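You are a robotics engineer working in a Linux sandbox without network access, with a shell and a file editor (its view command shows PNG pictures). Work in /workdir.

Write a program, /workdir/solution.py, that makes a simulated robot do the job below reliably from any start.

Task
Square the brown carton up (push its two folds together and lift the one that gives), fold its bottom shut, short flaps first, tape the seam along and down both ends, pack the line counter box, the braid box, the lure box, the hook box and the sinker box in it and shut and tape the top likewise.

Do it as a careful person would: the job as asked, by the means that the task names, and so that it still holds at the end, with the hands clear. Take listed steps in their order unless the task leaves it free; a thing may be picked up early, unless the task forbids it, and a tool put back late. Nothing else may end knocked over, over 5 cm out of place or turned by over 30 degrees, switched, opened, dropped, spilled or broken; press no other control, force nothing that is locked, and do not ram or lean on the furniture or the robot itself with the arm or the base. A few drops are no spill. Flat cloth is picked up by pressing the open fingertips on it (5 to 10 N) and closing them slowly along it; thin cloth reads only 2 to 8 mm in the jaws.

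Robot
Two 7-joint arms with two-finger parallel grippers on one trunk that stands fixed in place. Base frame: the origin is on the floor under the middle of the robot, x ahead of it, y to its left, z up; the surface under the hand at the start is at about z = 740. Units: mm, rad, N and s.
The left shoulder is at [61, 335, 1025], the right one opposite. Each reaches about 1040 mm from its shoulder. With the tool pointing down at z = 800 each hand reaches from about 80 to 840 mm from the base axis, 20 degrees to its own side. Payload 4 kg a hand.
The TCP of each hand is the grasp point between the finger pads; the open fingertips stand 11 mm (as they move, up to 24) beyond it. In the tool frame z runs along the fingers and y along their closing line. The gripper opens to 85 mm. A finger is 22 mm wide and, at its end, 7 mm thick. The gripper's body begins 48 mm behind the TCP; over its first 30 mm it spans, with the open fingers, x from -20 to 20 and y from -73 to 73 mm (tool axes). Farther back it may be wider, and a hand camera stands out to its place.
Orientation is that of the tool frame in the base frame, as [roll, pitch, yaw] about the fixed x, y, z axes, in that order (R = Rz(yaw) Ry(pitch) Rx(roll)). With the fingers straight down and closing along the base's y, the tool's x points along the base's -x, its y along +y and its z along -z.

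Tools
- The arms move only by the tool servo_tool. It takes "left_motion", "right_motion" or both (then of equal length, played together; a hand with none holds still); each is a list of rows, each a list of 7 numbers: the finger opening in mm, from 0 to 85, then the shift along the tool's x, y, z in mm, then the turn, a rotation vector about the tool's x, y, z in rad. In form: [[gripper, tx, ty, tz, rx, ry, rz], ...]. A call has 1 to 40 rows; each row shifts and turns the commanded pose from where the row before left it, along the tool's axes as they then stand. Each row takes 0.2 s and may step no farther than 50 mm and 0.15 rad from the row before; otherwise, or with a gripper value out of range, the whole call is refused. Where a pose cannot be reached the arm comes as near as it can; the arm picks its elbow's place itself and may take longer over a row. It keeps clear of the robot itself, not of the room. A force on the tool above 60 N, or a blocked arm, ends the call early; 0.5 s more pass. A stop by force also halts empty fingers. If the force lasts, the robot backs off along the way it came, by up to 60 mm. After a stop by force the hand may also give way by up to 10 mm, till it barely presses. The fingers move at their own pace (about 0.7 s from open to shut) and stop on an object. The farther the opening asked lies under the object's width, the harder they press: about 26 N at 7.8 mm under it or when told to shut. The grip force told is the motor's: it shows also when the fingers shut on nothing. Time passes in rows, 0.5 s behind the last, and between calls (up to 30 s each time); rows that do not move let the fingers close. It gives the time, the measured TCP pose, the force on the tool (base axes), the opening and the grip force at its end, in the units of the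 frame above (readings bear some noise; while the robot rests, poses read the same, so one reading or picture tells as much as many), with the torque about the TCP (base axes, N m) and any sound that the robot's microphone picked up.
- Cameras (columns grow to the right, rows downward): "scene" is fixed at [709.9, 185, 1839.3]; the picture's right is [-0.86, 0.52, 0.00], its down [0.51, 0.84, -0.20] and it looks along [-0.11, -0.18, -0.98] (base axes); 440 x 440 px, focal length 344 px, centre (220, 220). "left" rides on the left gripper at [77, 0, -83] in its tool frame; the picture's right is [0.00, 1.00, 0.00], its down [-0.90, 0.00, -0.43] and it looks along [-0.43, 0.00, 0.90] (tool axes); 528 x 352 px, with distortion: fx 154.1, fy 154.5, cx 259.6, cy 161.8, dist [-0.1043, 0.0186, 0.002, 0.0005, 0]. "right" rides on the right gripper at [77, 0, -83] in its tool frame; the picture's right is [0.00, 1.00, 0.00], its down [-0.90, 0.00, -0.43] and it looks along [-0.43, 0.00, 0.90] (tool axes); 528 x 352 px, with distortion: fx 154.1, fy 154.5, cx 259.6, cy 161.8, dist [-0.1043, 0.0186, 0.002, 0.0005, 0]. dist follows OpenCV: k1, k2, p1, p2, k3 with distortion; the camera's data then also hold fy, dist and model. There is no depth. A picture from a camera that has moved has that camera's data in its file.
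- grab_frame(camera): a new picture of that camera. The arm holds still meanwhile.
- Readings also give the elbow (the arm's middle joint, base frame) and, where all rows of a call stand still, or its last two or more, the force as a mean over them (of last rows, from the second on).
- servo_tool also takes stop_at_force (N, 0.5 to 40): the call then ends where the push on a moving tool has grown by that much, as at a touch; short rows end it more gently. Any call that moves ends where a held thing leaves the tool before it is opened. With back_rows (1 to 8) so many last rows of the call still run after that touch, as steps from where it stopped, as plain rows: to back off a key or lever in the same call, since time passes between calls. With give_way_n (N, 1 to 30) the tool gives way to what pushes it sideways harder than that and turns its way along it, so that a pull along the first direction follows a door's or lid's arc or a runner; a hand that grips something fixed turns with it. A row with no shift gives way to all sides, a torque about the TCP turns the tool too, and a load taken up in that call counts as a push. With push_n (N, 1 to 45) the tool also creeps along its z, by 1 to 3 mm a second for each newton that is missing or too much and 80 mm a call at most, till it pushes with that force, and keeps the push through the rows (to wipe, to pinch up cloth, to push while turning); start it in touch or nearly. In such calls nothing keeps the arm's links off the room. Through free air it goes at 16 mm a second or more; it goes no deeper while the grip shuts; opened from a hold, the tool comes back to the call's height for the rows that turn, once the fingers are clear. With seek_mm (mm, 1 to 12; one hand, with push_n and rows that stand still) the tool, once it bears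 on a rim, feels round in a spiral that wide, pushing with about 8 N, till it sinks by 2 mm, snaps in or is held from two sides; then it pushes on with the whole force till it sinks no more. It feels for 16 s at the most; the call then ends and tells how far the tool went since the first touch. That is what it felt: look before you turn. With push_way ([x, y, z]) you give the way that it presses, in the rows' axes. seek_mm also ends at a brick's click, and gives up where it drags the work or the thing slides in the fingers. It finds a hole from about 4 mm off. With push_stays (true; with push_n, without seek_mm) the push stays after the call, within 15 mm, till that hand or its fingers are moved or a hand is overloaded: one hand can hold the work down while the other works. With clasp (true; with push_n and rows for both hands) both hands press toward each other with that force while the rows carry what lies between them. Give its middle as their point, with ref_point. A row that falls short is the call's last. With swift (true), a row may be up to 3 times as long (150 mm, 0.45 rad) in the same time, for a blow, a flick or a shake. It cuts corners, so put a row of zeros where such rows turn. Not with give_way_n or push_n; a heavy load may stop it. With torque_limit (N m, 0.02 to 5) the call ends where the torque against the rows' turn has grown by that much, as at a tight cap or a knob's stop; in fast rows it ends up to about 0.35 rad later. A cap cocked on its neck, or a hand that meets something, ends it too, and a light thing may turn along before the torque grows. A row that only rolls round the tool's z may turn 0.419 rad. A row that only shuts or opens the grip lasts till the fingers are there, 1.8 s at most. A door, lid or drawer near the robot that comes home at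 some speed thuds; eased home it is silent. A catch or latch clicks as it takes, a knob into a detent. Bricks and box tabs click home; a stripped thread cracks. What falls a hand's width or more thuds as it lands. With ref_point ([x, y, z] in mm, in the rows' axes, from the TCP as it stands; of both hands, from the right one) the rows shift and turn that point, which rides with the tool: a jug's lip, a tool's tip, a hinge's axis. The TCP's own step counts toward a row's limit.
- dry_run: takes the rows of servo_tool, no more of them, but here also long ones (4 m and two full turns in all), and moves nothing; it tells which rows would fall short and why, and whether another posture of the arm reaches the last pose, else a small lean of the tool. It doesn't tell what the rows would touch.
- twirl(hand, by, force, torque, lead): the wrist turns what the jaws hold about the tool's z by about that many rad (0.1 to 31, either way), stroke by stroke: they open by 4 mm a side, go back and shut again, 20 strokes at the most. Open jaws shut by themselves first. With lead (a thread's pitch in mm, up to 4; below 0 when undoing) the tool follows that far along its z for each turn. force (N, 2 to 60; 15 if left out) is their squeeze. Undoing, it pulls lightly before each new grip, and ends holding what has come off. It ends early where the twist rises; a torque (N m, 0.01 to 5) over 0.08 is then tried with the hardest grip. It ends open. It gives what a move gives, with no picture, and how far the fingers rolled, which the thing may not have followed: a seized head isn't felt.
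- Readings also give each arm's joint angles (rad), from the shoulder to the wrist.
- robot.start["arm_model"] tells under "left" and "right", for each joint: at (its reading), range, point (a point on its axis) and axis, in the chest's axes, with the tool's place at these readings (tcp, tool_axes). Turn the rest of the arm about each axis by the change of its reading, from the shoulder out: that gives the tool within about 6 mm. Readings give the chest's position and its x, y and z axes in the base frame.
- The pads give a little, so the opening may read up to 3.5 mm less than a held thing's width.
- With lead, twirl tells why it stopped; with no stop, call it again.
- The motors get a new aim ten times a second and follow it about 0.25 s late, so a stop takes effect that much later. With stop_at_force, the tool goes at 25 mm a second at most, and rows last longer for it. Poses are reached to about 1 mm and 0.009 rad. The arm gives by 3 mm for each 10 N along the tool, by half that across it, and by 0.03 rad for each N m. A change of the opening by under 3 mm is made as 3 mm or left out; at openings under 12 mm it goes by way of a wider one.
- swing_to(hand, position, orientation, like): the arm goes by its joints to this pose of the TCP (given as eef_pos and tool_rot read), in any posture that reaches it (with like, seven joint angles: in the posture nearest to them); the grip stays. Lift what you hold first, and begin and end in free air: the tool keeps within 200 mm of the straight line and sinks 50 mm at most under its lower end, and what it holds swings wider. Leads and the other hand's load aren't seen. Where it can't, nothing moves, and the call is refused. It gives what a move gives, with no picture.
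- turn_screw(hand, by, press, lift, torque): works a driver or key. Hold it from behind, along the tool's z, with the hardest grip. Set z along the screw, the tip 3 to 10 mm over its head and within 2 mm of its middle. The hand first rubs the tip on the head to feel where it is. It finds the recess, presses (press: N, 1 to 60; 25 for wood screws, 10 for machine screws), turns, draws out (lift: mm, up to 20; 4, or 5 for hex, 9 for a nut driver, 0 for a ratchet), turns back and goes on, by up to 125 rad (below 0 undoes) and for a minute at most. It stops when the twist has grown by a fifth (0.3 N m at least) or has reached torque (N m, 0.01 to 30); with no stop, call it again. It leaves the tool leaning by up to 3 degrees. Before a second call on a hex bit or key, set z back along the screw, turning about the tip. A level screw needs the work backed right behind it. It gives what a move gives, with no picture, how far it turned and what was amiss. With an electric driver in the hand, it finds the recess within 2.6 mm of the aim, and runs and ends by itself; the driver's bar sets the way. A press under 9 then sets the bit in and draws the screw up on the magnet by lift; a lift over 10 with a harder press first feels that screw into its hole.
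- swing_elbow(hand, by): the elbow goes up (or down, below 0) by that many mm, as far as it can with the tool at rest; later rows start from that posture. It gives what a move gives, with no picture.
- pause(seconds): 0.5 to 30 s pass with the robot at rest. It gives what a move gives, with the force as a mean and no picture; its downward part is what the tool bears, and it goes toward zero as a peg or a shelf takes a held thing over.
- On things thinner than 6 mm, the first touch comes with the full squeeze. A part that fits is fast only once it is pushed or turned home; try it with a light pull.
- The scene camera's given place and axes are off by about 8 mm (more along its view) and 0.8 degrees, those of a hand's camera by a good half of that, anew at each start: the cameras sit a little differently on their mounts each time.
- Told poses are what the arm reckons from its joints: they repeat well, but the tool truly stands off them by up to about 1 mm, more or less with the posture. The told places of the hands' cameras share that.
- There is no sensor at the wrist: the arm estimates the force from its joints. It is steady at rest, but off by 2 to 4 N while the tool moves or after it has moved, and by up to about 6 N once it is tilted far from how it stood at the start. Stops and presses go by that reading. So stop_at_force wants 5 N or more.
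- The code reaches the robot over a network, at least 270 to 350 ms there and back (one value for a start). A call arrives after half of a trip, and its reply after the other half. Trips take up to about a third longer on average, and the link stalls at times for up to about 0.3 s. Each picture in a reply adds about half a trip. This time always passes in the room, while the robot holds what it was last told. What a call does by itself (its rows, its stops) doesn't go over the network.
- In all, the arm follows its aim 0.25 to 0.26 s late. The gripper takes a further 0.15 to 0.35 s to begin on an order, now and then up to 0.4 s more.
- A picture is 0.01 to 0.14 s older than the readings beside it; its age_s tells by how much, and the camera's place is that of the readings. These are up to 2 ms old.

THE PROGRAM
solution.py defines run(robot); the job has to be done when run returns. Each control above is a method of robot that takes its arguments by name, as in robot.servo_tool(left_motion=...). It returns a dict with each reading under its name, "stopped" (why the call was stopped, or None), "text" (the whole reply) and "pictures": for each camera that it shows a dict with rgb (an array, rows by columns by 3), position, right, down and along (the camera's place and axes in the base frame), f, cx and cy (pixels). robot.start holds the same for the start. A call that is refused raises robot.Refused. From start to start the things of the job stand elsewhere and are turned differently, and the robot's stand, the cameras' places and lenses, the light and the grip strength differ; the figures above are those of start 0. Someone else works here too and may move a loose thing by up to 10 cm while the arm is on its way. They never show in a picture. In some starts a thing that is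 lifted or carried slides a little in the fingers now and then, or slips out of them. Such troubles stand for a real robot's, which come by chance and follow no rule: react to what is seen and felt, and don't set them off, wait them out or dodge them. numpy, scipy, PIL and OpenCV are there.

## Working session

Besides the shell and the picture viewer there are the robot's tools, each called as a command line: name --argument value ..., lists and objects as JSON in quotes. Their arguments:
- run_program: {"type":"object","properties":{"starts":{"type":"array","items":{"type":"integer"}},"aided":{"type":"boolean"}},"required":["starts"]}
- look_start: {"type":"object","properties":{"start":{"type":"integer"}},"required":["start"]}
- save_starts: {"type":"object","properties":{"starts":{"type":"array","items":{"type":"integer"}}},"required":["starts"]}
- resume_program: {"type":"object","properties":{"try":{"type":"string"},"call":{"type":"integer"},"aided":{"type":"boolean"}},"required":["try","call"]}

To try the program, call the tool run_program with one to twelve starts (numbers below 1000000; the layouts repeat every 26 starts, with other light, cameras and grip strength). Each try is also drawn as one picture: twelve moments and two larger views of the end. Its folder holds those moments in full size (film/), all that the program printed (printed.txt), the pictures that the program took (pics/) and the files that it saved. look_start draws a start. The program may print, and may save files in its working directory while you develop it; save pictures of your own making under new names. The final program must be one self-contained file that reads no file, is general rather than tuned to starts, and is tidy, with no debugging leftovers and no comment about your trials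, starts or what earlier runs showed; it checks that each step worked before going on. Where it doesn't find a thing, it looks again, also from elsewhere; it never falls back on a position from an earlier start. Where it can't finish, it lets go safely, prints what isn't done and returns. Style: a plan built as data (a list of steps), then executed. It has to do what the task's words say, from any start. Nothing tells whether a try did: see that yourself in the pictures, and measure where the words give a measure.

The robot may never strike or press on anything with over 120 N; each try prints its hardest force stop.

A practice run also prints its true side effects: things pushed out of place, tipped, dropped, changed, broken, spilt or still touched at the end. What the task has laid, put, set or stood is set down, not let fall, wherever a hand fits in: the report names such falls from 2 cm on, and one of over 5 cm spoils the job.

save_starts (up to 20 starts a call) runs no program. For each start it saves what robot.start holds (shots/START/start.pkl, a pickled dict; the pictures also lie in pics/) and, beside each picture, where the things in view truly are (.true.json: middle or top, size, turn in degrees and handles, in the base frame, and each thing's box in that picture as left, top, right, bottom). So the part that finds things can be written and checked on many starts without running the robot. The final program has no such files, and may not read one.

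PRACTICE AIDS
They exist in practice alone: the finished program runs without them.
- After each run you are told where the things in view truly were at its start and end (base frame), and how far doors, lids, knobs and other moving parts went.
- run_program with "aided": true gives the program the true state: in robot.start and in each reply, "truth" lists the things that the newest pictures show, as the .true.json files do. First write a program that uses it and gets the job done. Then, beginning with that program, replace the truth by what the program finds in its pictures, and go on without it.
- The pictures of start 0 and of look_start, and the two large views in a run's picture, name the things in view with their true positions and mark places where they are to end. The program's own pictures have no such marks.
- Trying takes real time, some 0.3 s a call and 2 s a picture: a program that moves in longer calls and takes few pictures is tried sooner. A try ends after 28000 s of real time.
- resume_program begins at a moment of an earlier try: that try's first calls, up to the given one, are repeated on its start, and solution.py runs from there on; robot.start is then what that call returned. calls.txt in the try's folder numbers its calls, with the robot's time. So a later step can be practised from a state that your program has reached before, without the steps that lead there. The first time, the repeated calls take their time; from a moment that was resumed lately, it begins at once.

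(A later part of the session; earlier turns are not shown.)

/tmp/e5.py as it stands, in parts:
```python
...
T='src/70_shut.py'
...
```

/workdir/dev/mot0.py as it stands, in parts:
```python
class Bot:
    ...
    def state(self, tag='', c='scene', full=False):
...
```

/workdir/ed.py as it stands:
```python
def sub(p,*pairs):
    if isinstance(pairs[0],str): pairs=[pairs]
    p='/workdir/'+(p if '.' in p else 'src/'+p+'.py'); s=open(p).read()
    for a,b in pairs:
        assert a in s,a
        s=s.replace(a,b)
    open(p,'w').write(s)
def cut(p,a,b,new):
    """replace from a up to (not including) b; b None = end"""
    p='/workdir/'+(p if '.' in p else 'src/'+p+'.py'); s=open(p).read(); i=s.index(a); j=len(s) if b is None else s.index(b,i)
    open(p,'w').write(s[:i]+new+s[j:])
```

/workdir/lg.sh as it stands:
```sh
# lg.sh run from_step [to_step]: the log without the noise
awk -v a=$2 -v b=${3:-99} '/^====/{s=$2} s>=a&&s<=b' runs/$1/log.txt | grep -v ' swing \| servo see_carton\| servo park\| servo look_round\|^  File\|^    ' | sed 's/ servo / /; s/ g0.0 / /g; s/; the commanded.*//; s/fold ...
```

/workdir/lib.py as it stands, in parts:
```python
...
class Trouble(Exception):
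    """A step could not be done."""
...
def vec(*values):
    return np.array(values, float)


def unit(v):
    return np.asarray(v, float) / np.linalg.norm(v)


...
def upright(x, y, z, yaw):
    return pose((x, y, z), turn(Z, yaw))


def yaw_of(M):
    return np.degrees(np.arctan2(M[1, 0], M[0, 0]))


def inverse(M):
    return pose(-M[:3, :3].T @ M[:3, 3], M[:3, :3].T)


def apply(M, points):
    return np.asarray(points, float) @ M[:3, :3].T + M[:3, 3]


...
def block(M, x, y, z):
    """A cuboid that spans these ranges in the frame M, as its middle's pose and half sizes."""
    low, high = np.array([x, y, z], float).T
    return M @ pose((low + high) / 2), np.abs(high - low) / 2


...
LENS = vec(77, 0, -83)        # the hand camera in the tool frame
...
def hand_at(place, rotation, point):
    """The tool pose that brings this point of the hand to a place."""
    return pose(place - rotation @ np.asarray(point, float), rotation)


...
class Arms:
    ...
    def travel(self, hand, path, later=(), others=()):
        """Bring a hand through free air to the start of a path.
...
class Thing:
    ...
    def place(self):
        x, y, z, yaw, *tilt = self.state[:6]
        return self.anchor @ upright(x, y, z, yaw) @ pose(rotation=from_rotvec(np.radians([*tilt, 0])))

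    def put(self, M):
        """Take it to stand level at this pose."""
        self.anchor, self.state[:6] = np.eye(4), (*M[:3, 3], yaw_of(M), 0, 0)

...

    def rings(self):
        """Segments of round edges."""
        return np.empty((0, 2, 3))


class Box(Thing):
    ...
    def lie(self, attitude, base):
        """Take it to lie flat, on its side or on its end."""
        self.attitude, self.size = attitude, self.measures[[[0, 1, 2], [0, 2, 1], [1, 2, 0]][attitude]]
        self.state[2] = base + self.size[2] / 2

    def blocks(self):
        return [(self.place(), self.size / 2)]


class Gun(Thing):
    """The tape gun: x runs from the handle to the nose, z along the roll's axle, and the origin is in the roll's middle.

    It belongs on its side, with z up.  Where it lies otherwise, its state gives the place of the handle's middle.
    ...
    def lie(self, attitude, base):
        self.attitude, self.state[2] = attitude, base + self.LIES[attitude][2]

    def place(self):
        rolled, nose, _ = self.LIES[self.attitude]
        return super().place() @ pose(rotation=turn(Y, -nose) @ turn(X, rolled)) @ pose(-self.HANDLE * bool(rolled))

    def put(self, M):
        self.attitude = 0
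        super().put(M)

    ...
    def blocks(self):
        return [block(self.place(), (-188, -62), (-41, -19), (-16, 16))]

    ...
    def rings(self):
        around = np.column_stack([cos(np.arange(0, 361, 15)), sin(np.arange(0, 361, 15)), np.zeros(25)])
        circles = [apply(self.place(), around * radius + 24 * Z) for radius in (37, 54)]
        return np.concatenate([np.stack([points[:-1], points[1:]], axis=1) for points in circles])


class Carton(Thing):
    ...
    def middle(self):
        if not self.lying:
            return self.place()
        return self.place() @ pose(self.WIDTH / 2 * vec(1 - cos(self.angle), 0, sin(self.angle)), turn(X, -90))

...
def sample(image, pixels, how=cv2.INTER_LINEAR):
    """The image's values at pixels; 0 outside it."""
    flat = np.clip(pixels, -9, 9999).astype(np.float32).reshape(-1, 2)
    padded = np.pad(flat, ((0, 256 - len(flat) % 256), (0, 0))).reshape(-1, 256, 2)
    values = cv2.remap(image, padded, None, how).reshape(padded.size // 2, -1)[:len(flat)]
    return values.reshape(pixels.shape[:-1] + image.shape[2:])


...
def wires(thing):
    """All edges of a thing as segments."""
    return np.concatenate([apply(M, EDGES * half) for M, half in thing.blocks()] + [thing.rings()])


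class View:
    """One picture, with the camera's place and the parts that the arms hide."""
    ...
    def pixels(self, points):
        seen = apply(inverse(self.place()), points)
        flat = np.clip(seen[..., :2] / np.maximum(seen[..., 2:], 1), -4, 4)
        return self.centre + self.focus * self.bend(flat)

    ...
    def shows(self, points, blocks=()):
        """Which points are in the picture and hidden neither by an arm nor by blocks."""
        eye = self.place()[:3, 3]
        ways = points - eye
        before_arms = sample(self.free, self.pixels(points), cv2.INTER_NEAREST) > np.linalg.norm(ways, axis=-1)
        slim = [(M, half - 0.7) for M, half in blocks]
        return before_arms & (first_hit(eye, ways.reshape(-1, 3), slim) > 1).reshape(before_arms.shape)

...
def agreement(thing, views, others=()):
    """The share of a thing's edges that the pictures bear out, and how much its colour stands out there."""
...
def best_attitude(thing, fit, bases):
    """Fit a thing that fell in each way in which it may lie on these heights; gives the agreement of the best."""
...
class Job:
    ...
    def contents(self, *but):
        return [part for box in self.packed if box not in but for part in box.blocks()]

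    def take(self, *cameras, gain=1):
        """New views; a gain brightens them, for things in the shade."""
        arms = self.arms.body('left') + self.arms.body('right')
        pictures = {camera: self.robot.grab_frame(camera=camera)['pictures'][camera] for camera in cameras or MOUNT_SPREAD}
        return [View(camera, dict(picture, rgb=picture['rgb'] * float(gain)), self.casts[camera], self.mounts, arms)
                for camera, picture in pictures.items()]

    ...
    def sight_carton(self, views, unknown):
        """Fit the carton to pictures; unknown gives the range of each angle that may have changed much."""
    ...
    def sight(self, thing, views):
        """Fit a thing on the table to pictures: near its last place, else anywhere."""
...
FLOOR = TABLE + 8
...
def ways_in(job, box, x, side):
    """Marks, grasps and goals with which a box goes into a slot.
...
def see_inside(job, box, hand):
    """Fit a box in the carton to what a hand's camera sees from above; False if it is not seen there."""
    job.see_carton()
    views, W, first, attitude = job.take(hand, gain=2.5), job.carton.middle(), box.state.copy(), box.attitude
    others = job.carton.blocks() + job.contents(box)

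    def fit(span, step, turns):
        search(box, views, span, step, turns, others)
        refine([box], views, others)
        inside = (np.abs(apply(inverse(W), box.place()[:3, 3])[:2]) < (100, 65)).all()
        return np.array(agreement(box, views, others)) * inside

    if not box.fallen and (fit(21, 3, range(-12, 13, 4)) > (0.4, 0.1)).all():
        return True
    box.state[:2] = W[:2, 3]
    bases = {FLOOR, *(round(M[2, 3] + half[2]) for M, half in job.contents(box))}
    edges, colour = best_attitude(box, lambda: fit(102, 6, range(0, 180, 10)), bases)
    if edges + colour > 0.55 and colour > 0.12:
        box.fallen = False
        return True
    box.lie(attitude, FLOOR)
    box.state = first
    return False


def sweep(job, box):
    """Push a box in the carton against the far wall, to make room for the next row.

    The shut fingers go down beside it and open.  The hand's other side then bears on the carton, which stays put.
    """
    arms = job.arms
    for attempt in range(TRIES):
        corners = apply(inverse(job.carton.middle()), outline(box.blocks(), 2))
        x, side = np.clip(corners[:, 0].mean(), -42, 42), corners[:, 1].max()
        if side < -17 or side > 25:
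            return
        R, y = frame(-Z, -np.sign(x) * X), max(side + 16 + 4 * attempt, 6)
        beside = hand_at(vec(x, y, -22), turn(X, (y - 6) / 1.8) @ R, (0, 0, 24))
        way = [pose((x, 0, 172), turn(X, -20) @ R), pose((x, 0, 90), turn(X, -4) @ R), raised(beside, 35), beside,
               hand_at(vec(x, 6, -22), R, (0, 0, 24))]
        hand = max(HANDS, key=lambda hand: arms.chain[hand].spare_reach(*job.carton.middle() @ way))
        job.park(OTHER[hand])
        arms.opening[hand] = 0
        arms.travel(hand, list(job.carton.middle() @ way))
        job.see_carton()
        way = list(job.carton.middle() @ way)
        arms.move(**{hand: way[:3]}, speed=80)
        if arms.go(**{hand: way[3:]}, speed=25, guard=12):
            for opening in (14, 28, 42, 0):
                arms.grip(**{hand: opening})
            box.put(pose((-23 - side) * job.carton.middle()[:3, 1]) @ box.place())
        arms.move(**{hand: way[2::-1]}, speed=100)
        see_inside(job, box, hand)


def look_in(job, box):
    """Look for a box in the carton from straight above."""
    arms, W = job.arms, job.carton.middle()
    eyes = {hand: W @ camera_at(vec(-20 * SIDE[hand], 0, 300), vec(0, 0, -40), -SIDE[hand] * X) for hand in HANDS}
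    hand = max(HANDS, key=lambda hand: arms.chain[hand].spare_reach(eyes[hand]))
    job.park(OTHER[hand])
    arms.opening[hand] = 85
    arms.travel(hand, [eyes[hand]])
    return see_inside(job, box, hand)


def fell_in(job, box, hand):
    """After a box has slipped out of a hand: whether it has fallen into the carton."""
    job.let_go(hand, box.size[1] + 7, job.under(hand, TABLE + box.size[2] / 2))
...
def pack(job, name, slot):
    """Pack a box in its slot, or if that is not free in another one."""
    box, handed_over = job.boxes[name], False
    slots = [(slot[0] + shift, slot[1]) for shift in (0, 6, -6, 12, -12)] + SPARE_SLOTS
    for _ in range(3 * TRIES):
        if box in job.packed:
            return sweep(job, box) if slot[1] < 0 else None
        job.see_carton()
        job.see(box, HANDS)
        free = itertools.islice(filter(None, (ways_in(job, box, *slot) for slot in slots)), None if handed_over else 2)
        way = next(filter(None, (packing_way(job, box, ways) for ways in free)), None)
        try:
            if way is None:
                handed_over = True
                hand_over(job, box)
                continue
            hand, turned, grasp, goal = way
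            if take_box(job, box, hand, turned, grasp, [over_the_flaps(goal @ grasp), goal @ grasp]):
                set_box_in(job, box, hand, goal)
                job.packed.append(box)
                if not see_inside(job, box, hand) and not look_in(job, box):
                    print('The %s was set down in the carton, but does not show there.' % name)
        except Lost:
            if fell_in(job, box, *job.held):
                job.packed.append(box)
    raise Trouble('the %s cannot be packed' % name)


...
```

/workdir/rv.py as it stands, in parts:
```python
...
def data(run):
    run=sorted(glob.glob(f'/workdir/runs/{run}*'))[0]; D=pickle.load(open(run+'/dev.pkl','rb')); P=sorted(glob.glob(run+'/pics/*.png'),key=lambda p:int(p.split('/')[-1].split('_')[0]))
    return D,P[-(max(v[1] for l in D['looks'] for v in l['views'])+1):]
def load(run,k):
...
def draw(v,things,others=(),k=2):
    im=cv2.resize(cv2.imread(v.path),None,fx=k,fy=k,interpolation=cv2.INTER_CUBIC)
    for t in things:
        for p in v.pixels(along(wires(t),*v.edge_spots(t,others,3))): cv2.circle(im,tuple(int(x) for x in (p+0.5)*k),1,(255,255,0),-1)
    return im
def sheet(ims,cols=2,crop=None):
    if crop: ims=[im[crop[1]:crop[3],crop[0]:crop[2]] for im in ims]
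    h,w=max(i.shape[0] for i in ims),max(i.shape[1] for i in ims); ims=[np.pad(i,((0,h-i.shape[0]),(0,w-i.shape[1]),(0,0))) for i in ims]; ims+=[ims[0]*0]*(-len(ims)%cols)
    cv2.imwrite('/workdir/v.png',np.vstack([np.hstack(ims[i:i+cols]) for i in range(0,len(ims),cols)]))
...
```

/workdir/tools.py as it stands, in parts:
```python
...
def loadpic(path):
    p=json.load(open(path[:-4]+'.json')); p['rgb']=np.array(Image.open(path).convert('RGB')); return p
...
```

run_program --starts '[233,259]' --aided true

```text
start 233: the program ran to its end; ended at 1320 s after 580 calls; force stops 0; side effects: none; picture: runs/059_start233/film.png
truly, at the start (base frame, mm): line counter box middle [631.0, -112.0, 760.0], turned -153.0 degrees; brown carton inside top [721.0, 295.0, 818.0], turned -129.0 degrees; braid box middle [532.0, 3.0, 758.0], turned -109.0 degrees; lure box middle [461.0, -86.0, 754.0], turned -58.0 degrees; hook box middle [371.0, 14.0, 752.0], turned -32.0 degrees; sinker box middle [424.0, 75.0, 754.0], turned -163.0 degrees; brown carton back bottom flap middle [591.0, 207.0, 751.0], turned to 0.0 degrees (shut 90.0, open 0.0); brown carton front bottom flap middle [687.0, 323.0, 742.0], turned to 0.0 degrees (shut 90.0, open 0.0); brown carton back wall middle [660.0, 151.0, 751.0], turned to 178.0 degrees (shut 90.0, open 0.0); brown carton left bottom flap middle [712.0, 348.0, 748.0], turned to 0.0 degrees (shut 90.0, open 0.0); brown carton left wall middle [777.0, 294.0, 748.0], turned to 2.0 degrees (shut 90.0, open 0.0); brown carton back top flap middle [728.0, 94.0, 751.0], turned to 0.0 degrees (shut 90.0, open 0.0)
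truly, at the end (base frame, mm): brown carton middle [738.0, 156.0, 792.0], turned -78.0 degrees; brown carton left wall middle [640.0, 246.0, 793.0], turned to 87.5 degrees (shut 90.0, open 0.0); brown carton left top flap middle [650.0, 209.0, 839.0], turned to 90.0 degrees (shut 90.0, open 0.0)
truly, parts that move: brown carton back bottom flap turns from 90 (shut) to 0 (open) degrees: 0 at the start, -2.6 to 90.3 on the way, 89.6 at the end; brown carton front bottom flap turns from 90 (shut) to 0 (open) degrees: 0 at the start, 0 to 90.3 on the way, 89.7 at the end; brown carton back wall turns from 90 (shut) to 0 (open) degrees: 178 at the start, 45 to 178 on the way, 92.5 at the end; brown carton left bottom flap turns from 90 (shut) to 0 (open) degrees: 0 at the start, 0 to 133.5 on the way, 89.7 at the end; brown carton left wall turns from 90 (shut) to 0 (open) degrees: 2 at the start, 2 to 135 on the way, 87.5 at the end; brown carton back top flap turns from 90 (shut) to 0 (open) degrees: 0 at the start, -2.5 to 90.6 on the way, 90.1 at the end; brown carton left top flap turns from 90 (shut) to 0 (open) degrees: 0 at the start, 0 to 126.6 on the way, 90 at the end; brown carton front top flap turns from 90 (shut) to 0 (open) degrees: 0 at the start, 0 to 90.3 on the way, 90.3 at the end
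done 18

start 259: the program ran to its end; ended at 1677 s after 690 calls; force stops 0; side effects: none; picture: runs/059_start259/film.png
truly, at the start (base frame, mm): line counter box middle [631.0, -112.0, 760.0], turned -153.0 degrees; brown carton inside top [721.0, 295.0, 818.0], turned -129.0 degrees; braid box middle [532.0, 3.0, 758.0], turned -109.0 degrees; lure box middle [461.0, -86.0, 754.0], turned -58.0 degrees; hook box middle [371.0, 14.0, 752.0], turned -32.0 degrees; sinker box middle [424.0, 75.0, 754.0], turned -163.0 degrees; brown carton back top flap middle [728.0, 94.0, 751.0], turned to 0.0 degrees (shut 90.0, open 0.0); brown carton back wall middle [660.0, 151.0, 751.0], turned to 178.0 degrees (shut 90.0, open 0.0); brown carton back bottom flap middle [591.0, 207.0, 751.0], turned to 0.0 degrees (shut 90.0, open 0.0); brown carton front bottom flap middle [687.0, 323.0, 742.0], turned to 0.0 degrees (shut 90.0, open 0.0); brown carton left bottom flap middle [712.0, 348.0, 748.0], turned to 0.0 degrees (shut 90.0, open 0.0); brown carton left wall middle [777.0, 294.0, 748.0], turned to 2.0 degrees (shut 90.0, open 0.0); carton leaflet middle [900.0, -190.0, 825.0], turned -136.0 degrees
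truly, at the end (base frame, mm): brown carton middle [732.0, 146.0, 792.0], turned -78.0 degrees; brown carton left wall middle [633.0, 236.0, 792.0], turned to 87.7 degrees (shut 90.0, open 0.0)
truly, parts that move: brown carton back top flap turns from 90 (shut) to 0 (open) degrees: 0 at the start, -4 to 90.3 on the way, 90.1 at the end; brown carton back wall turns from 90 (shut) to 0 (open) degrees: 178 at the start, 45 to 178 on the way, 92.3 at the end; brown carton back bottom flap turns from 90 (shut) to 0 (open) degrees: 0 at the start, -2.5 to 90.3 on the way, 90 at the end; brown carton front bottom flap turns from 90 (shut) to 0 (open) degrees: 0 at the start, 0 to 90.8 on the way, 90 at the end; brown carton left bottom flap turns from 90 (shut) to 0 (open) degrees: 0 at the start, 0 to 132.4 on the way, 89.7 at the end; brown carton left wall turns from 90 (shut) to 0 (open) degrees: 2 at the start, 2 to 135 on the way, 87.7 at the end; brown carton left top flap turns from 90 (shut) to 0 (open) degrees: 0 at the start, 0 to 124.8 on the way, 90 at the end; brown carton front top flap turns from 90 (shut) to 0 (open) degrees: 0 at the start, -1.1 to 90.3 on the way, 90.3 at the end
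Could not tape the bottom: the left arm finds no way to [ 894.  231.  875.].
Could not tape the bottom: the left arm finds no way to [ 894.  231.  875.].
done 18
```

```bash
cd /workdir && python an.py 059 | grep -v "^8| SEE carton\|overbend.*left the tool\|pop_open"; grep "SEE inside" runs/059_start233/log.txt; Q=1 W=200 bash lg.sh 059_start259 7 7 | head -60
```

```text
## 059_start233 done 18
  secs 0:45 1:58 2:31 3:119 4:53 5:58 6:114 7:133 8:65 9:89 10:89 11:57 12:47 13:45 14:51 15:99 16:130 17:24 18:13 refused {}
2| SEE tape gun #8  0s a54 33 [ 1115.7   112.2   304.2] err [ 5.3  2.   0.  -0.8  0. ]
2| SEE tape gun #9  0s a67 36 [1065.   144.2  -36.1] err [ 5.7  1.3  0.  -1.1  0. ]
7| SEE tape gun #25  0s a66 35 [1065.2  144.7  -36. ] err [ 5.6  1.6  0.  -1.   0. ]
7| SEE tape gun #31  0s a64 35 [1065.   146.1  -37. ] err [ 6.5  1.4  0.  -1.   0. ]
16| SEE tape gun #91  0s a65 34 [1064.9  145.9  -37.1] err [ 6.4  1.6  0.  -1.1  0. ]
16| SEE tape gun #97  0s a65 34 [1066.8  139.9  -37.3] err [ 5.4  1.4  0.  -0.3  0. ]
17| SEE tape gun #100  0s a65 34 [1066.5  139.7  -37.4] err [ 5.3  1.2  0.  -0.4  0. ]
17| SEE tape gun #101  0s a65 33 [1109.9  102.9  -38.2] err [ 6.2  1.9  0.  -1.2  0. ]
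## 059_start259 done 18
  secs 0:126 1:50 2:49 3:138 4:49 5:56 6:112 7:422 8:63 9:85 10:82 11:51 12:44 13:42 14:51 15:96 16:126 17:22 18:12 refused {}
0| SEE tape gun #6 FAIL 7s a16 0 [ 900.   100.   141.2]
0| SEE tape gun #7 FAIL 7s a14 0 [ 900.   100.   141.2]
0| SEE tape gun att0 #8 FAIL 16s a16 0 [ 900.   100.   141.2]
7| SEE tape gun att2 #28  17s a62 58 [ 948.9  192.5  144.9] err [ -4.    1.    2.  179.9   0. ]
7| SEE tape gun att2 #29  14s a62 58 [ 948.8  192.6  144.9] err [ -4.    1.    2.  179.9   0. ]
7| SEE tape gun att2 #32  17s a61 52 [ 949.5  192.2  144.9] err [ -4.7   1.1   2.  179.9   0. ]
7| SEE tape gun att2 #33  15s a63 57 [ 949.6  192.2  144.8] err [ -4.7   1.2   2.  179.8   0. ]
7| SEE tape gun #42  0s a72 32 [1068.5  143.5  -36.1] err [ 5.1  1.1  0.  -0.1  0. ]
7| SEE held #47 tape gun None 45 5 None
10| SEE inside #74 braid box True 50 72 at 52 -54 -26 0 err [ 6.5 -7.5  0.1 -0.4  0. ]
11| SEE lure box #77  0s a62 72 [466.6 -92.6 121.9] err [-8.5 -1.3  0.  -0.1  0. ]
11| SEE held #78 lure box None 41 36 [ 8.9  0.1 -0. ]
11| SEE held #80 lure box None 49 67 [ 7.8  0.4 -3.6]
  SEE inside #43 line counter box True 64 67 at -47 -25 -24 -0 err [ 0.9  1.   0.4 -0.2  1. ]
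  SEE inside #46 line counter box True 60 45 at -46 -48 -24 0 err [ 1.5  0.3  0.8 -0.2  1. ]
  SEE inside #54 braid box True 52 74 at 48 -18 -26 0 err [-0.8 -1.7  0.3  0.1  1. ]
  SEE inside #57 braid box True 56 49 at 53 -48 -26 -0 err [ 2.5 -1.7  0.  -1.   1. ]
  SEE inside #65 lure box True 64 49 at -42 19 -31 1 err [-1.  -2.1  0.2  0.6  1. ]
  SEE inside #73 hook box True 63 59 at 61 19 -33 1 err [-0.4 -2.8 -0.9 -0.6  1. ]
  SEE inside #81 sinker box True 60 65 at -3 19 -4 2 err [-0.8 -3.6  0.6  1.8  5. ]
==== 7 tape the bottom
  SEE tape gun att0 #27  33s a65 30 [ 1069.    142.8   323.6] 
206 627s lift_gun L 906 227 842 F 2 1 -1 g60.1 q[-38 132 -90 96 36 38 70]  
  SEE tape gun att2 #28  17s a62 58 [ 948.9  192.5  144.9] err [ -4.    1.    2.  179.9   0. ]
  SEE tape gun att2 #29  14s a62 58 [ 948.8  192.6  144.9] err [ -4.    1.    2.  179.9   0. ]
215 664s lift_gun L 904 227 971 F 1 1 -0 g60.1 q[-35 113 -90 88 31 58 63]  
217 668s lift_gun L 906 227 1101 F 1 1 2 g60.1 q[-27 103 -89 58 27 90 59]  
  TROUBLE NoWay('the left arm finds no way to [ 894.  231.  875.]') ['f', 'tape_seam', 'restore_gun', 'lift_gun', 'travel']
218 673s withdraw L 854 264 1151 F 2 1 1 g60.1 q[-43 90 -97 76 26 91 58]  
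221 681s withdraw R 344 -485 1068 F -2 -0 -3 q[-144 44 -42 174 -59 162 232]  
  SEE carton #30  8s a0.69  663 112 101 | 88 89 52 87 52 err [ 0.5 -0.6  0.1] | 0 0 -1 -1 -1 tilt 0 
  SEE tape gun att0 #31  22s a75 24 [ 1069.1   142.6   324.2] 
237 730s lift_gun L 904 225 842 F 2 1 0 g60.1 q[-36 130 -86 98 30 35 72]  
  SEE tape gun att2 #32  17s a61 52 [ 949.5  192.2  144.9] err [ -4.7   1.1   2.  179.9   0. ]
  SEE tape gun att2 #33  15s a63 57 [ 949.6  192.2  144.8] err [ -4.7   1.2   2.  179.8   0. ]
246 769s lift_gun L 904 225 971 F 2 3 -1 g60.1 q[-34 111 -85 89 25 56 64]  
248 772s lift_gun L 904 226 1101 F 2 3 0 g60.1 q[-26 101 -83 60 22 88 59]  
  TROUBLE NoWay('the left arm finds no way to [ 894.  231.  875.]') ['f', 'tape_seam', 'restore_gun', 'lift_gun', 'travel']
249 778s withdraw L 853 262 1150 F 1 1 1 g60.1 q[-42 88 -92 78 21 88 58]  
252 786s withdraw R 344 -485 1069 F -4 1 -4 q[-145 44 -43 174 -59 162 231]  
  SEE carton #34  8s a0.69  663 112 101 | 88 89 52 87 52 err [ 0.7 -0.5  0.1] | 0 0 -1 -2 -1 tilt 0 
  SEE tape gun att0 #35  22s a77 23 [ 1069.5   142.7   324.3] 
268 833s lift_gun L 905 224 842 F 3 2 1 g60.1 q[-35 128 -82 97 23 35 76]  
  SEE tape gun att0 #36  17s a70 32 [ 1068.    143.4   324.3] err [ 4.3  0.8  0.  -0.7  0. ]
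271 852s lift_gun L 939 200 808 F 1 2 0 g60.1 q[-24 140 -81 76 23 41 78]  
272 855s lift_gun L 974 174 774 F 2 2 3 g60.1 q[-11 155 -84 41 22 56 84]  
273 858s lift_gun L 974 174 774 F 1 1 0 g22.3 q[-10 155 -84 41 22 56 84]  
  SEE held #37 tape gun [-1.7 -2.5  2.8 -1.6 -0.2 -0.6] 72 10 None
275 864s lift_gun L 892 234 924 F 2 2 -5 g22.0 q[-38 114 -83 100 23 45 69]  
277 865s lay_gun_down L 892 233 924 F 2 2 -4 g22.0 q[-38 114 -83 100 23 44 69]  
  SEE held #38 tape gun [-1.2 -2.6  3.3 -1.6 -0.1 -1. ] 73 12 None
279 871s lay_gun_down L 970 176 778 F 1 3 -4 g22.0 q[-12 153 -84 44 25 56 81]  
280 872s lay_gun_down L 973 176 774 F -0 3 -3 g22.0 q[-11 155 -85 41 25 56 83]  
281 875s let_go L 974 175 774 F 3 2 2 g60.1 q[-11 155 -85 40 24 57 83]  
282 878s lay_gun_down L 904 225 842 F 2 2 -0 g60.1 q[-35 128 -82 97 24 36 74]  
  SEE tape gun #39  0s a70 35 [1068.1  143.5  -36.1] err [ 4.8  1.1  0.  -0.1  0. ]
  SEE carton #40  3s a0.70  663 112 101 | 87 89 52 87 51 err [ 1.2 -0.7  0.3] | -0 -0 -1 -2 -1 tilt 0 
294 900s hold_flaps R 660 152 1005 F -0 -2 -1 q[84 84 -17 156 -104 -94 73]  
295 903s hold_flaps R 661 153 935 F 1 -3 8 q[86 97 -15 157 -94 -102 56]  
  SEE carton #41  2s a0.59  659 110 101 | 88 81 90 84 90 err [ 0.3 -0.9  0. ] | -0 -8 6 -5 0 tilt 0 
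300 911s lift_gun L 904 227 842 F 2 1 0 g60.1 q[-36 129 -83 97 25 36 76]  
  SEE tape gun #42  0s a72 32 [1068.5  143.5  -36.1] err [ 5.1  1.1  0.  -0.1  0. ]
303 914s lift_gun L 939 201 808 F 2 1 -1 g60.1 q[-25 141 -83 75 25 43 79]  
304 916s lift_gun L 974 176 774 F 2 2 -1 g60.1 q[-11 156 -86 39 24 57 86]  
305 919s lift_gun L 975 176 775 F 0 4 1 g22.0 q[-11 156 -86 39 24 58 85]  
  SEE held #43 tape gun [-1.6 -2.9  1.1 -1.7 -0.2 -0.4] 71 10 None
307 926s lift_gun L 894 235 925 F 3 1 -3 g22.0 q[-38 115 -83 99 20 45 72]  
309 932s run_tape L 689 -76 1099 F 2 2 -4 g22.0 q[60 86 -57 67 101 138 197]  
  SEE carton #44  1s a0.59  658 111 100 | 87 81 84 84 90 err [ 1.2 -0.6 -0.1] | -0 -9 -0 -5 0 tilt 0 BAD
  SEE held #45 tape gun [-0.3 -3.7 -1.7 -1.2 -0.7  1.6] 63 26 None
314 943s run_tape L 671 20 1132 F 2 -0 2 g22.0 q[38 65 -65 96 94 131 199]   heard: rip, rip, rip
315 946s run_tape R 522 127 958 F 1 -2 -1 q[102 82 -22 190 -109 -124 48]  
316 954s run_tape L 615 323 1081 F 1 2 1 g22.0 q[-130 82 -150 191 38 29 255]   heard: rip, rip, rip, rip
317 956s run_tape R 651 48 953 F 1 -3 -0 q[75 82 -11 189 -77 -105 37]  
318 958s run_tape R 652 49 934 F -1 -4 9 q[76 88 -11 189 -74 -110 32]  
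  SEE carton #46  1s a0.47  659 114 101 | 87 81 86 87 88 err [ 0.5 -0.7  0.6] | -1 -9 -4 -3 -2 tilt 0 
322 968s run_tape L 605 361 1018 F 2 5 -5 g22.0 q[-133 90 -141 198 48 22 260]   heard: rip, rip, rip
323 970s run_tape L 609 341 1035 F 1 6 -4 g22.0 q[-125 74 -137 195 47 25 253]   heard: snap
324 972s run_tape L 604 367 1090 F 1 2 -4 g22.0 q[-132 64 -149 180 45 52 256]  
326 978s lay_gun_down L 893 236 928 F 3 2 -3 g22.0 q[-35 110 -70 100 -2 45 85]  
```

```bash
cd /workdir && cat > t_233.py <<'E'
from rv import *
import glob
def pic(n): return glob.glob(f'runs/058_start233/pics/{n:03d}_*.png')[0]
def views(job,ns,gain=1):
    V=[]; P=[tools.loadpic(pic(n)) for n in ns]; arms=[]
    for n,p in zip(ns,P):
        if 'scene' not in pic(n):
            al,r=vec(*p['along']),vec(*p['right']); d=np.cross(al,r); z=unit(0.902*al-0.432*d); x=np.cross(r,z); M=hand_at(vec(*p['position']),np.column_stack([x,r,z]),LENS)
            arms+=[block(M,(-45,45),(-45,45),(-350,-80)),block(M,(-20,20),(-72,72),(-85,-15)),block(M,(-11,11),(-40,40),(-15,22))]
    for n,p in zip(ns,P):
        cam=pic(n).split('_')[-1][:-4]; V.append(View(cam,dict(p,rgb=p['rgb']*float(gain)),job.casts[cam],job.mounts,arms)); V[-1].path=pic(n)
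    return V
ims=[]
for k,n,name in ((43,328,'line counter box'),(46,348,'line counter box'),(54,381,'braid box'),(57,401,'braid box'),(65,434,'lure box')):
    job,V,l=load('059_start233',k); box=job.boxes[name]
    job.sight_carton(views(job,[n-3,n-2,n-1]),{})
    job.see_carton=lambda *a,**k:0; job.take=lambda *a,gain=1: views(job,[n],gain)
    W=job.carton.middle(); before=apply(inverse(W),box.place()[:3,3])
    ok=see_inside(job,box,'left'); V=job.take(gain=2.5)
    print(n,name,job.carton.state[[0,1,3,6]],ok,box.attitude,before,apply(inverse(W),box.place()[:3,3]),box.state[3]-job.carton.state[3],100*np.array(agreement(box,V,job.carton.blocks())))
    ims.append(draw(V[0],[box,job.carton],k=2)[120:480,360:680])
sheet(ims,5)
E
python t_233.py
```

```text
Traceback (most recent call last):
  File "/workdir/t_233.py", line 15, in <module>
    job,V,l=load('059_start233',k); box=job.boxes[name]
            ~~~~^^^^^^^^^^^^^^^^^^
  File "/workdir/rv.py", line 12, in load
    D,P=data(run); l=D['looks'][k]; job=Job(types.SimpleNamespace(start=tools.start(int(P[0].split('_start')[1].split('/')[0].split('_')[0])))); restore(job,l['job'])
                                                                        ~~~~~~~~~~~^^^^^^^^^^^^^^^^^^^^^^^^^^^^^^^^^^^^^^^^^^^^^^^^^^^^^^^^^^
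  File "/workdir/tools.py", line 3, in start
    def start(s): return pickle.load(open(f'shots/{s}/start.pkl','rb'))
                                     ~~~~^^^^^^^^^^^^^^^^^^^^^^^^^^^^^
FileNotFoundError: [Errno 2] No such file or directory: 'shots/233/start.pkl'
```

```bash
cd /workdir && sed -i "s/tools.start(int(P\[0\].split('_start')\[1\].split('\/')\[0\].split('_')\[0\]))/tools.start(0)/" rv.py && python t_233.py
```

```text
328 line counter box [651.8 132.1 103.7  91.7] True 0 [-47.9 -22.3 -24.3] [-46.7 -23.7 -24.3] -0.2274135224337499 [70.9 73.7]
348 line counter box [653.3 130.8 103.8  91.4] True 0 [-47.3 -49.3 -24.3] [-45.  -49.1 -24.3] -0.8003514104935476 [61.8 38.8]
381 braid box [655.1 131.  103.3  93.3] True 0 [ 48.  -17.  -25.6] [ 45.5 -19.2 -25.6] -0.6339492737481862 [60.7 65.1]
401 braid box [659.5 132.6 101.8  92.4] True 0 [ 48.2 -49.6 -25.6] [ 54.7 -53.6 -25.6] 1.9499187225121233 [48.6 60.5]
434 lure box [658.1 133.2 102.2  93. ] True 0 [-38.   19.4 -30.6] [-37.3  20.5 -30.7] 1.0791507250861514 [62.3 62.7]
```

```bash
cd /workdir && cat >> t_233.py <<'E'
job,V,l=load('059_start259',74); box=job.boxes['braid box']; job.see_carton=lambda *a,**k:0; job.take=lambda *a,gain=1:V
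print(see_inside(job,box,'left'))
sheet([cv2.resize(np.clip(i*1.8,0,255).astype(np.uint8),None,fx=1.33,fy=1.33) for i in ims[2:4]+[draw(V[0],[box,job.carton],k=2)[120:480,360:680]]],3)
E
python t_233.py >/dev/null
```

```text
(no output)
```

View /workdir/v.png

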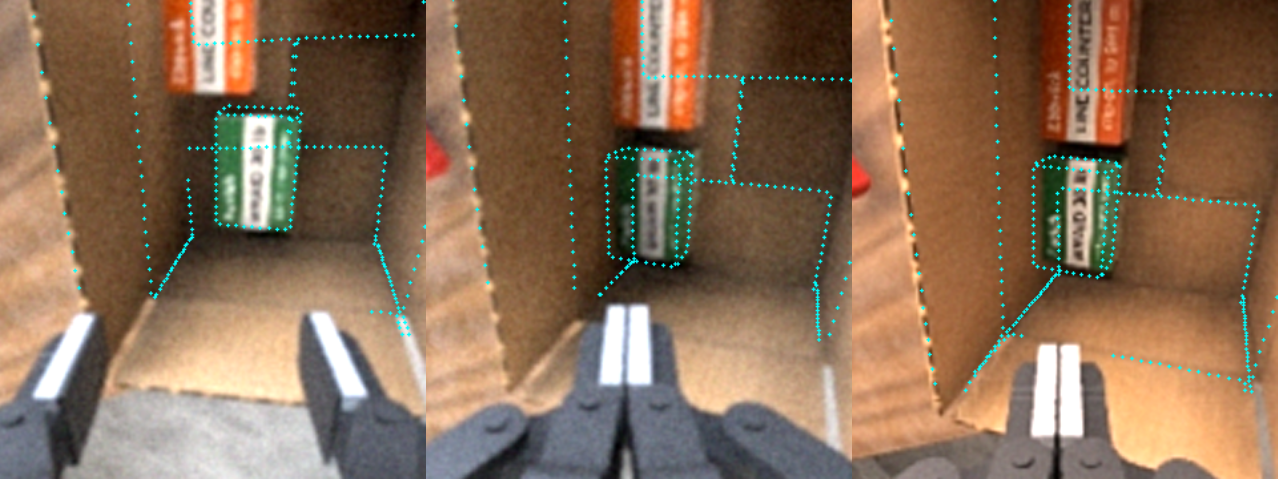

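```bash
cd /workdir && cat > t_233b.py <<'E'
exec(open('t_233.py').read().split('ims=[]')[0])
for k,n,name in ((57,401,'braid box'),(65,434,'lure box'),(46,348,'line counter box')):
    job,V,l=load('059_start233',k); box=job.boxes[name]
    job.sight_carton(views(job,[n-3,n-2,n-1]),{})
    job.see_carton=lambda *a,**k:0; job.take=lambda *a,gain=1: views(job,[n],gain)
    W=job.carton.middle(); box.fallen=True
    ok=see_inside(job,box,'left'); V=job.take(gain=2.5)
    print(n,name,ok,box.attitude,apply(inverse(W),box.place()[:3,3]),box.state[3]-job.carton.state[3],100*np.array(agreement(box,V,job.carton.blocks())))
    if n==401:
        lure=job.boxes['lure box']; lure.put(W@upright(-38,20,-30.6,0)); job.packed.append(lure)
        print([len(ways_in(job,job.boxes['hook box'],x,s)) for x,s in ((60,1),(66,1),(54,1),(72,1),(48,1),(60,-1),(-60,1))])
job,V,l=load('059_start233',66)
for ns in ([435,436,437],[466,467,468],[458,459,460]):
    try: job.sight_carton(views(job,ns),{}); print(ns,job.carton.state[[0,1,3]],job.carton.state[4:11],[len(ways_in(job,job.boxes['hook box'],x,s)) for x,s in ((60,1),(66,1),(54,1),(72,1),(48,1),(60,-1),(-60,1))])
    except Exception as e: print(e)
E
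python t_233b.py; cat t_box.py
```

```text
401 braid box True 2 [ 42.1 -39.   -5.8] -0.6466272897881282 [58.1 57. ]
[0, 0, 0, 0, 0, 0, 40]
434 lure box True 0 [-37.3  20.6 -30.7] 1.078248718618397 [62.2 62.8]
348 line counter box True 0 [-44.9 -49.  -24.2] -0.6280160984264427 [60.6 38.6]
[435, 436, 437] [658.  133.4 102.1] [ 1.8  0.  93.3 -3.9 -1.3  5.1  3.6] [40, 36, 56, 24, 60, 31, 40]
[466, 467, 468] [657.6 133.4 102.1] [ 2.  -0.1 93.  -2.8 -0.9  5.6  3.5] [40, 36, 56, 24, 59, 30, 39]
list index out of range
# replays all box looks
from rv import *
import os,time
from multiprocessing import Pool
def one(a):
    run,k=a; job,V,l=load(run,k); b=job.boxes[l['name']]; t=l['truth'][b.name]; ok=job.sight(b,V); M=b.place()
    return run,k,b.name,ok,np.r_[((M[:3,3]-t['centre'])@M[:3,:3])[:2],(yaw_of(M)-t['yaw']+90)%180-90],np.array(agreement(b,V,job.things(b,*job.packed)))*100,len(V)
jobs=[(r,k) for r in sorted(os.listdir('runs')) if r[:3] in sys.argv[1:] and os.path.exists('runs/'+r+'/dev.pkl') for k,l in enumerate(data(r)[0]['looks']) if l['kind']=='thing' and 'box' in l['name'] and l['name'] in l['truth']]
with Pool(2) as p: R=p.map(one,jobs)
A=np.abs([r[4] for r in R]); print(len(R),'median',np.median(A,0),'p90',np.percentile(A,90,0))
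for r in R:
    if not r[3] or np.abs(r[4]).max()>3: print(*r)
```

```bash
cd /workdir && cat > t_lab.py <<'E'
from rv import *
D,P=data('059_start233'); ims=[]; seen=set()
for k,l in enumerate(D['looks']):
    if l['kind']=='thing' and 'box' in l['name'] and len(l['views'])==2 and l['name'] not in seen:
        seen.add(l['name']); job,V,l=load('059_start233',k); b=job.boxes[l['name']]; job.sight(b,V); v=V[1]
        u,w=np.meshgrid(np.linspace(-.7,.7,280),np.linspace(-.7,.7,280)); pts=np.dstack([w*b.size[0],u*b.size[1],0*u+b.size[2]/2])
        im=sample(v.rgb,v.pixels(apply(b.place(),pts))); ims.append(im[...,::-1].astype(np.uint8).copy())
        prof=np.percentile(im[60:220].min(axis=2),80,axis=0); d=np.gradient(prof); a,c=np.argmax(d[70:140])+70,np.argmin(d[140:210])+140
        print(l['name'],u[0,a].round(3),u[0,c].round(3))
sheet([cv2.resize(i,(256,256)) for i in ims],5)
E
python t_lab.py
```

```text
line counter box -0.153 0.203
braid box -0.143 0.208
lure box -0.153 0.203
hook box -0.349 0.013
sinker box -0.153 0.228
```

View /workdir/v.png

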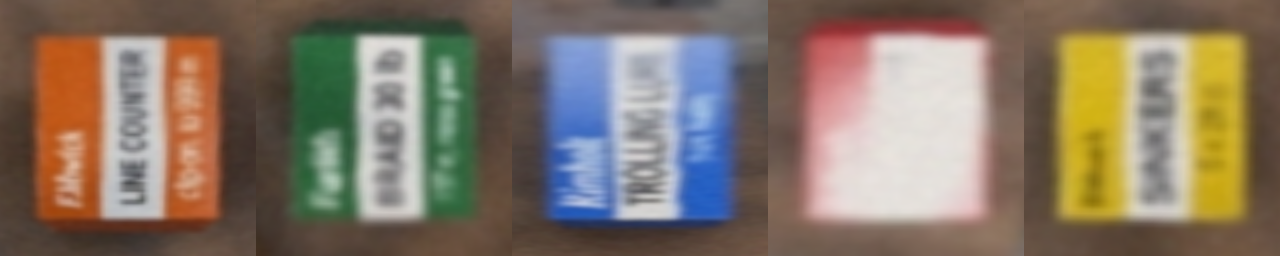

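```bash
cd /workdir && cat > t_in.py <<'E'
# replays all looks into the carton (first fit only and whole)
from rv import *
import os,time,lib
from multiprocessing import Pool
def one(a):
    run,k=a; job,V,l=load(run,k); b=job.boxes[l['name']]; t=l['truth'][b.name]
    job.see_carton=lambda *a,**k:0; job.take=lambda *a,gain=1:V
    if FORCE: b.fallen=True
    ok=see_inside(job,b,'left'); M=b.place()
    return run,k,b.name,ok,b.attitude,np.r_[((M[:3,3]-t['centre'])@M[:3,:3]),(yaw_of(M)-t['yaw']+90)%180-90],np.array(agreement(b,V,job.carton.blocks()+job.contents(b)))*100,t.get('tilt')
FORCE='F' in sys.argv
jobs=[(r,k) for r in sorted(os.listdir('runs')) if r[:3] in sys.argv[1:] and os.path.exists('runs/'+r+'/dev.pkl') for k,l in enumerate(data(r)[0]['looks']) if l['kind']=='inside' and l['name'] in l['truth'] and l.get('gain',1)>1]
with Pool(2) as p: R=p.map(one,jobs)
A=np.abs([r[5] for r in R]); print(len(R),'median',np.median(A,0),'p90',np.percentile(A,90,0),'edges min/p10/med',np.percentile([r[6] for r in R],[0,10,50],0).T.ravel())
for r in R:
    if not r[3] or np.abs(r[5]).max()>5: print(*r)
E
cat src/*.py > lib.py; echo BEFORE; python t_in.py 052 053 059; python t_box.py 051 052 053 059
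python - <<'E'
from ed import *
sub('30_things',('''    def rings(self):
        """Segments of round edges."""''','''    def lines(self):
        """Segments that show on it, besides the edges of its blocks."""'''),("    def rings(self):","    def lines(self):"),
('''        return [(self.place(), self.size / 2)]
''','''        return [(self.place(), self.size / 2)]

    def lines(self):
        band = np.array([[(end, side, 1) for end in (-1, 1)] for side in (-0.36, 0.36)]) * self.size / 2
        return apply(self.place(), band) if self.attitude == 0 else super().lines()
'''))
sub('40_sight',"thing.rings()","thing.lines()")
E
cat src/*.py > lib.py; echo AFTER; python t_in.py 052 053 059; python t_box.py 051 052 053 059
```

```text
BEFORE
104 median [0.8 0.8 0.9 0.4] p90 [2.4 2.1 2.  0.8] edges min/p10/med [41.7 57.5 69.  15.4 40.4 60.4]
052_start142 55 braid box True 0 [5.2 2.1 0.5 1.4] [50.9 52.7] 0
053_start121 57 braid box True 0 [ 6.2 -0.8  0.6 -0.2] [55.5 58.7] 0
053_start129 64 braid box True 0 [ 0.6 -7.3 -0.  -1.2] [51.4 54.8] 0
059_start259 74 braid box True 0 [ 6.5 -7.5  0.1 -0.4] [50.1 72.4] 0
243 median [0.7 0.7 0.4] p90 [2.1 1.8 1.2]
051_start142 63 lure box True [-5.6 -0.3 -0.5] [58.  77.6] 2
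052_start108 56 lure box True [-3.4  0.4  0.4] [64.8 82.4] 2
052_start142 73 sinker box False [0.2 0.7 0.1] [66.2  6.8] 3
053_start122 67 hook box True [-0.8 -0.7 -5.3] [53.8 47.8] 3
053_start129 82 sinker box False [-12.2  13.9  24.5] [12.7 15. ] 3
053_start129 83 sinker box False [-12.2  13.9  24.5] [11.7 17.7] 3
053_start129 84 sinker box False [-12.2  13.9  24.5] [18.5 14.6] 3
053_start129 85 sinker box False [-12.2  13.9  24.5] [18.1 14.5] 3
053_start129 88 sinker box False [-12.2  13.9  24.5] [21.4 24.3] 3
053_start129 89 sinker box False [-12.2  13.9  24.5] [18.5 28.4] 3
053_start129 90 sinker box False [-12.2  13.9  24.5] [20.7 25. ] 3
053_start129 91 sinker box False [-12.2  13.9  24.5] [18.9 25.9] 3
053_start129 94 sinker box False [-12.2  13.9  24.5] [22.5 24.1] 3
053_start129 95 sinker box False [-12.2  13.9  24.5] [17.6 27.2] 3
053_start129 96 sinker box False [-12.2  13.9  24.5] [22.2 25.4] 3
053_start129 97 sinker box False [-12.2  13.9  24.5] [21.4 26.1] 3
059_start259 77 lure box True [-8.5 -1.3 -0.1] [62.  71.9] 2
AFTER
104 median [0.8 0.9 0.9 0.4] p90 [2.3 2.  2.  0.8] edges min/p10/med [48.4 60.8 68.6 15.4 31.9 58.9]
052_start142 55 braid box True 0 [ 5.2  0.2  0.5 -0.1] [53.1 56.7] 0
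243 median [0.6 0.9 0.4] p90 [1.9 2.1 1. ]
051_start108 34 line counter box True [ 0.3 -3.3  0.1] [61.6 33.9] 2
052_start108 34 line counter box True [-0.1 -3.1  0.3] [62.9 41.5] 2
052_start142 73 sinker box False [0.2 0.7 0.1] [52.9  6.8] 3
053_start129 82 sinker box False [-12.2  13.9  24.5] [15.6 15. ] 3
053_start129 83 sinker box False [-12.2  13.9  24.5] [15.8 17.7] 3
053_start129 84 sinker box False [-12.2  13.9  24.5] [22.7 14.6] 3
053_start129 85 sinker box False [-12.2  13.9  24.5] [22.9 14.5] 3
053_start129 88 sinker box False [-12.2  13.9  24.5] [22.1 24.3] 3
053_start129 89 sinker box False [-12.2  13.9  24.5] [19.8 28.4] 3
053_start129 90 sinker box False [-12.2  13.9  24.5] [22.8 25. ] 3
053_start129 91 sinker box False [-12.2  13.9  24.5] [21.8 25.9] 3
053_start129 94 sinker box False [-12.2  13.9  24.5] [21.7 24.1] 3
053_start129 95 sinker box False [-12.2  13.9  24.5] [19.2 27.2] 3
053_start129 96 sinker box False [-12.2  13.9  24.5] [24.5 25.4] 3
053_start129 97 sinker box False [-12.2  13.9  24.5] [24.2 26.1] 3
```

```bash
cd /workdir && python - <<'E'
from ed import *
cut('80_pack',"    if not box.fallen and (fit(21","def sweep",'''    if box.fallen:
        box.state[:2] = W[:2, 3]
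        bases = {FLOOR, *(round(M[2, 3] + half[2]) for M, half in job.contents(box))}
        edges, colour = best_attitude(box, lambda: fit(102, 6, range(0, 180, 10)), bases)
    else:
        edges, colour = fit(21, 3, range(-12, 13, 4))
    if edges + colour > 0.55 and edges > 0.3 and colour > 0.1:
        box.fallen = False
        return True
    box.lie(attitude, FLOOR)
    box.state = first
    return False


''')
sub('80_pack',('''    arms.travel(hand, [eyes[hand]])
    return see_inside(job, box, hand)
''','''    arms.travel(hand, [eyes[hand]])
    if not box.fallen and see_inside(job, box, hand):
        return True
    box.fallen = True
    return see_inside(job, box, hand)
'''),('''"""Look for a box in the carton from straight above."""''','''"""Look for a box in the carton from straight above: where it was put, else anywhere and lying anyhow."""'''),
('''        free = itertools.islice(filter(None, (ways_in(job, box, *slot) for slot in slots)), None if handed_over else 2)
''','''        free = list(itertools.islice(filter(None, (ways_in(job, box, *slot) for slot in slots)), None if handed_over else 2))
        if not free:
            for other in job.packed:
                other.fallen = True
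                look_in(job, other)
            raise Trouble('no place in the carton is free')
'''))
E
cat src/*.py > lib.py; python t_233b.py 2>&1 | head -4; timeout 500 python t_in.py 059 F
cat > t_g.py <<'E'
from rv import *
job,V,l=load('059_start259',1); print([v.camera for v in V])
ims=[]
for k in (0,1,6,7,8,9):
    job,V,l=load('059_start259',k); print(k,l['kind'],[v.camera for v in V])
    for v in V:
        p=v.pixels(np.array([(1114,107,793.),(1020,180,785)])); 
        if v.shows(np.array([(1114,107,793.)])).all() or v.camera=='scene':
            print('  ',v.camera,p.round().ravel(),sample(v.rgb,p).ravel(),sample(v.hue,p),sample(v.vivid,p)*100); x,y=p[0].astype(int)
            im=np.pad(cv2.imread(v.path),((60,60),(60,60),(0,0)))[y:y+120,x:x+120]; ims.append(cv2.resize(im,(256,256),interpolation=cv2.INTER_CUBIC))
sheet(ims,5)
E
python t_g.py
```

```text
401 braid box True 2 [ 42.1 -39.   -5.8] -0.6466272897881282 [58.1 57. ]
[0, 0, 0, 0, 0, 0, 40]
434 lure box True 0 [-37.4  21.3 -30.7] 1.3335335950556697 [58.9 65.2]
348 line counter box True 0 [-44.9 -48.7 -24.2] -0.3943945639961015 [67.  37.6]
14 median [0.7 1.1 1.  0.3] p90 [5.1 1.8 2.7 1. ] edges min/p10/med [46.3 58.2 66.  29.  48.8 67.3]
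059_start259 74 braid box True 2 [-6.3  1.2 20.5  0.7] [46.3 68.8] 0
059_start259 82 lure box True 0 [-9.8 -1.   1.   0.7] [60.8 78.3] 3
['left']
0 take ['scene', 'left', 'right']
   scene [ 38. 270.  70. 294.] [233.  130.  123.4 218.9  95.7  88. ] [0.9 2.7] [48.5 75.1]
   left [116.  57. 122.  80.] [218.2 158.9 154.1 196.9  96.3  89.6] [-11.2  -0.3] [20.6 57.8]
   right [384.  41. 351.  36.] [210.7 109.9 105.8 212.7  84.5  75.6] [-2.2  2.9] [48.  81.4]
1 take ['left']
   left [246.  56. 239.  81.] [214.9 152.8 148.9 177.3  73.2  66. ] [-11.    1.3] [22.5 72.7]
6 thing ['scene', 'left', 'right']
   scene [ 41. 271.  72. 296.] [230.1 124.8 120.1 178.   56.3  47.9] [-0.4  4.6] [ 50. 102.]
   left [118.  59. 123.  82.] [203.1 141.  137.1 199.4  96.1  89.6] [-9.5 -0.5] [24.7 59.6]
   right [382.  39. 349.  34.] [204.4 109.4 104.2 196.5  75.9  68.6] [-1.2  2.4] [47.9 81.2]
7 thing ['scene', 'left', 'right']
   scene [ 41. 271.  72. 296.] [229.3 124.8 118.5 178.1  59.2  47.7] [0.8 6.7] [ 50.6 102.4]
   left [146.  55. 155.  79.] [204.  148.  144.  179.3  78.2  71.8] [-11.2   0.4] [21.3 65.7]
   right [367.  50. 331.  44.] [216.8 115.6 111.  222.2  79.5  71.6] [-1.9  2.4] [48.9 90.4]
8 thing ['scene', 'left', 'right']
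   scene [ 41. 271.  72. 296.] [226.2 121.1 116.6 176.5  57.7  46.5] [-0.2  6.8] [ 51.4 103.8]
   left [168.  30. 168.  56.] [196.1 134.8 131.8 197.9  91.3  84.9] [-10.1  -0.4] [25.8 62.5]
   right [344.  27. 310.  28.] [231.6 131.7 125.9 235.1  99.2  89.5] [-1.4  2.6] [43.2 75.5]
9 thing ['scene', 'left', 'right']
   scene [ 41. 271.  72. 296.] [228.7 122.4 117.7 171.1  53.8  45.5] [-0.1  5.1] [ 51.5 103.2]
   left [201.  16. 192.  39.] [190.5 122.  117.2 199.   91.9  85.6] [-5.7 -0.2] [31.1 62.9]
   right [313.  15. 283.  23.] [208.2 104.1  98.5 218.2  89.6  82.5] [-0.6  1.5] [53.4 75.8]
```

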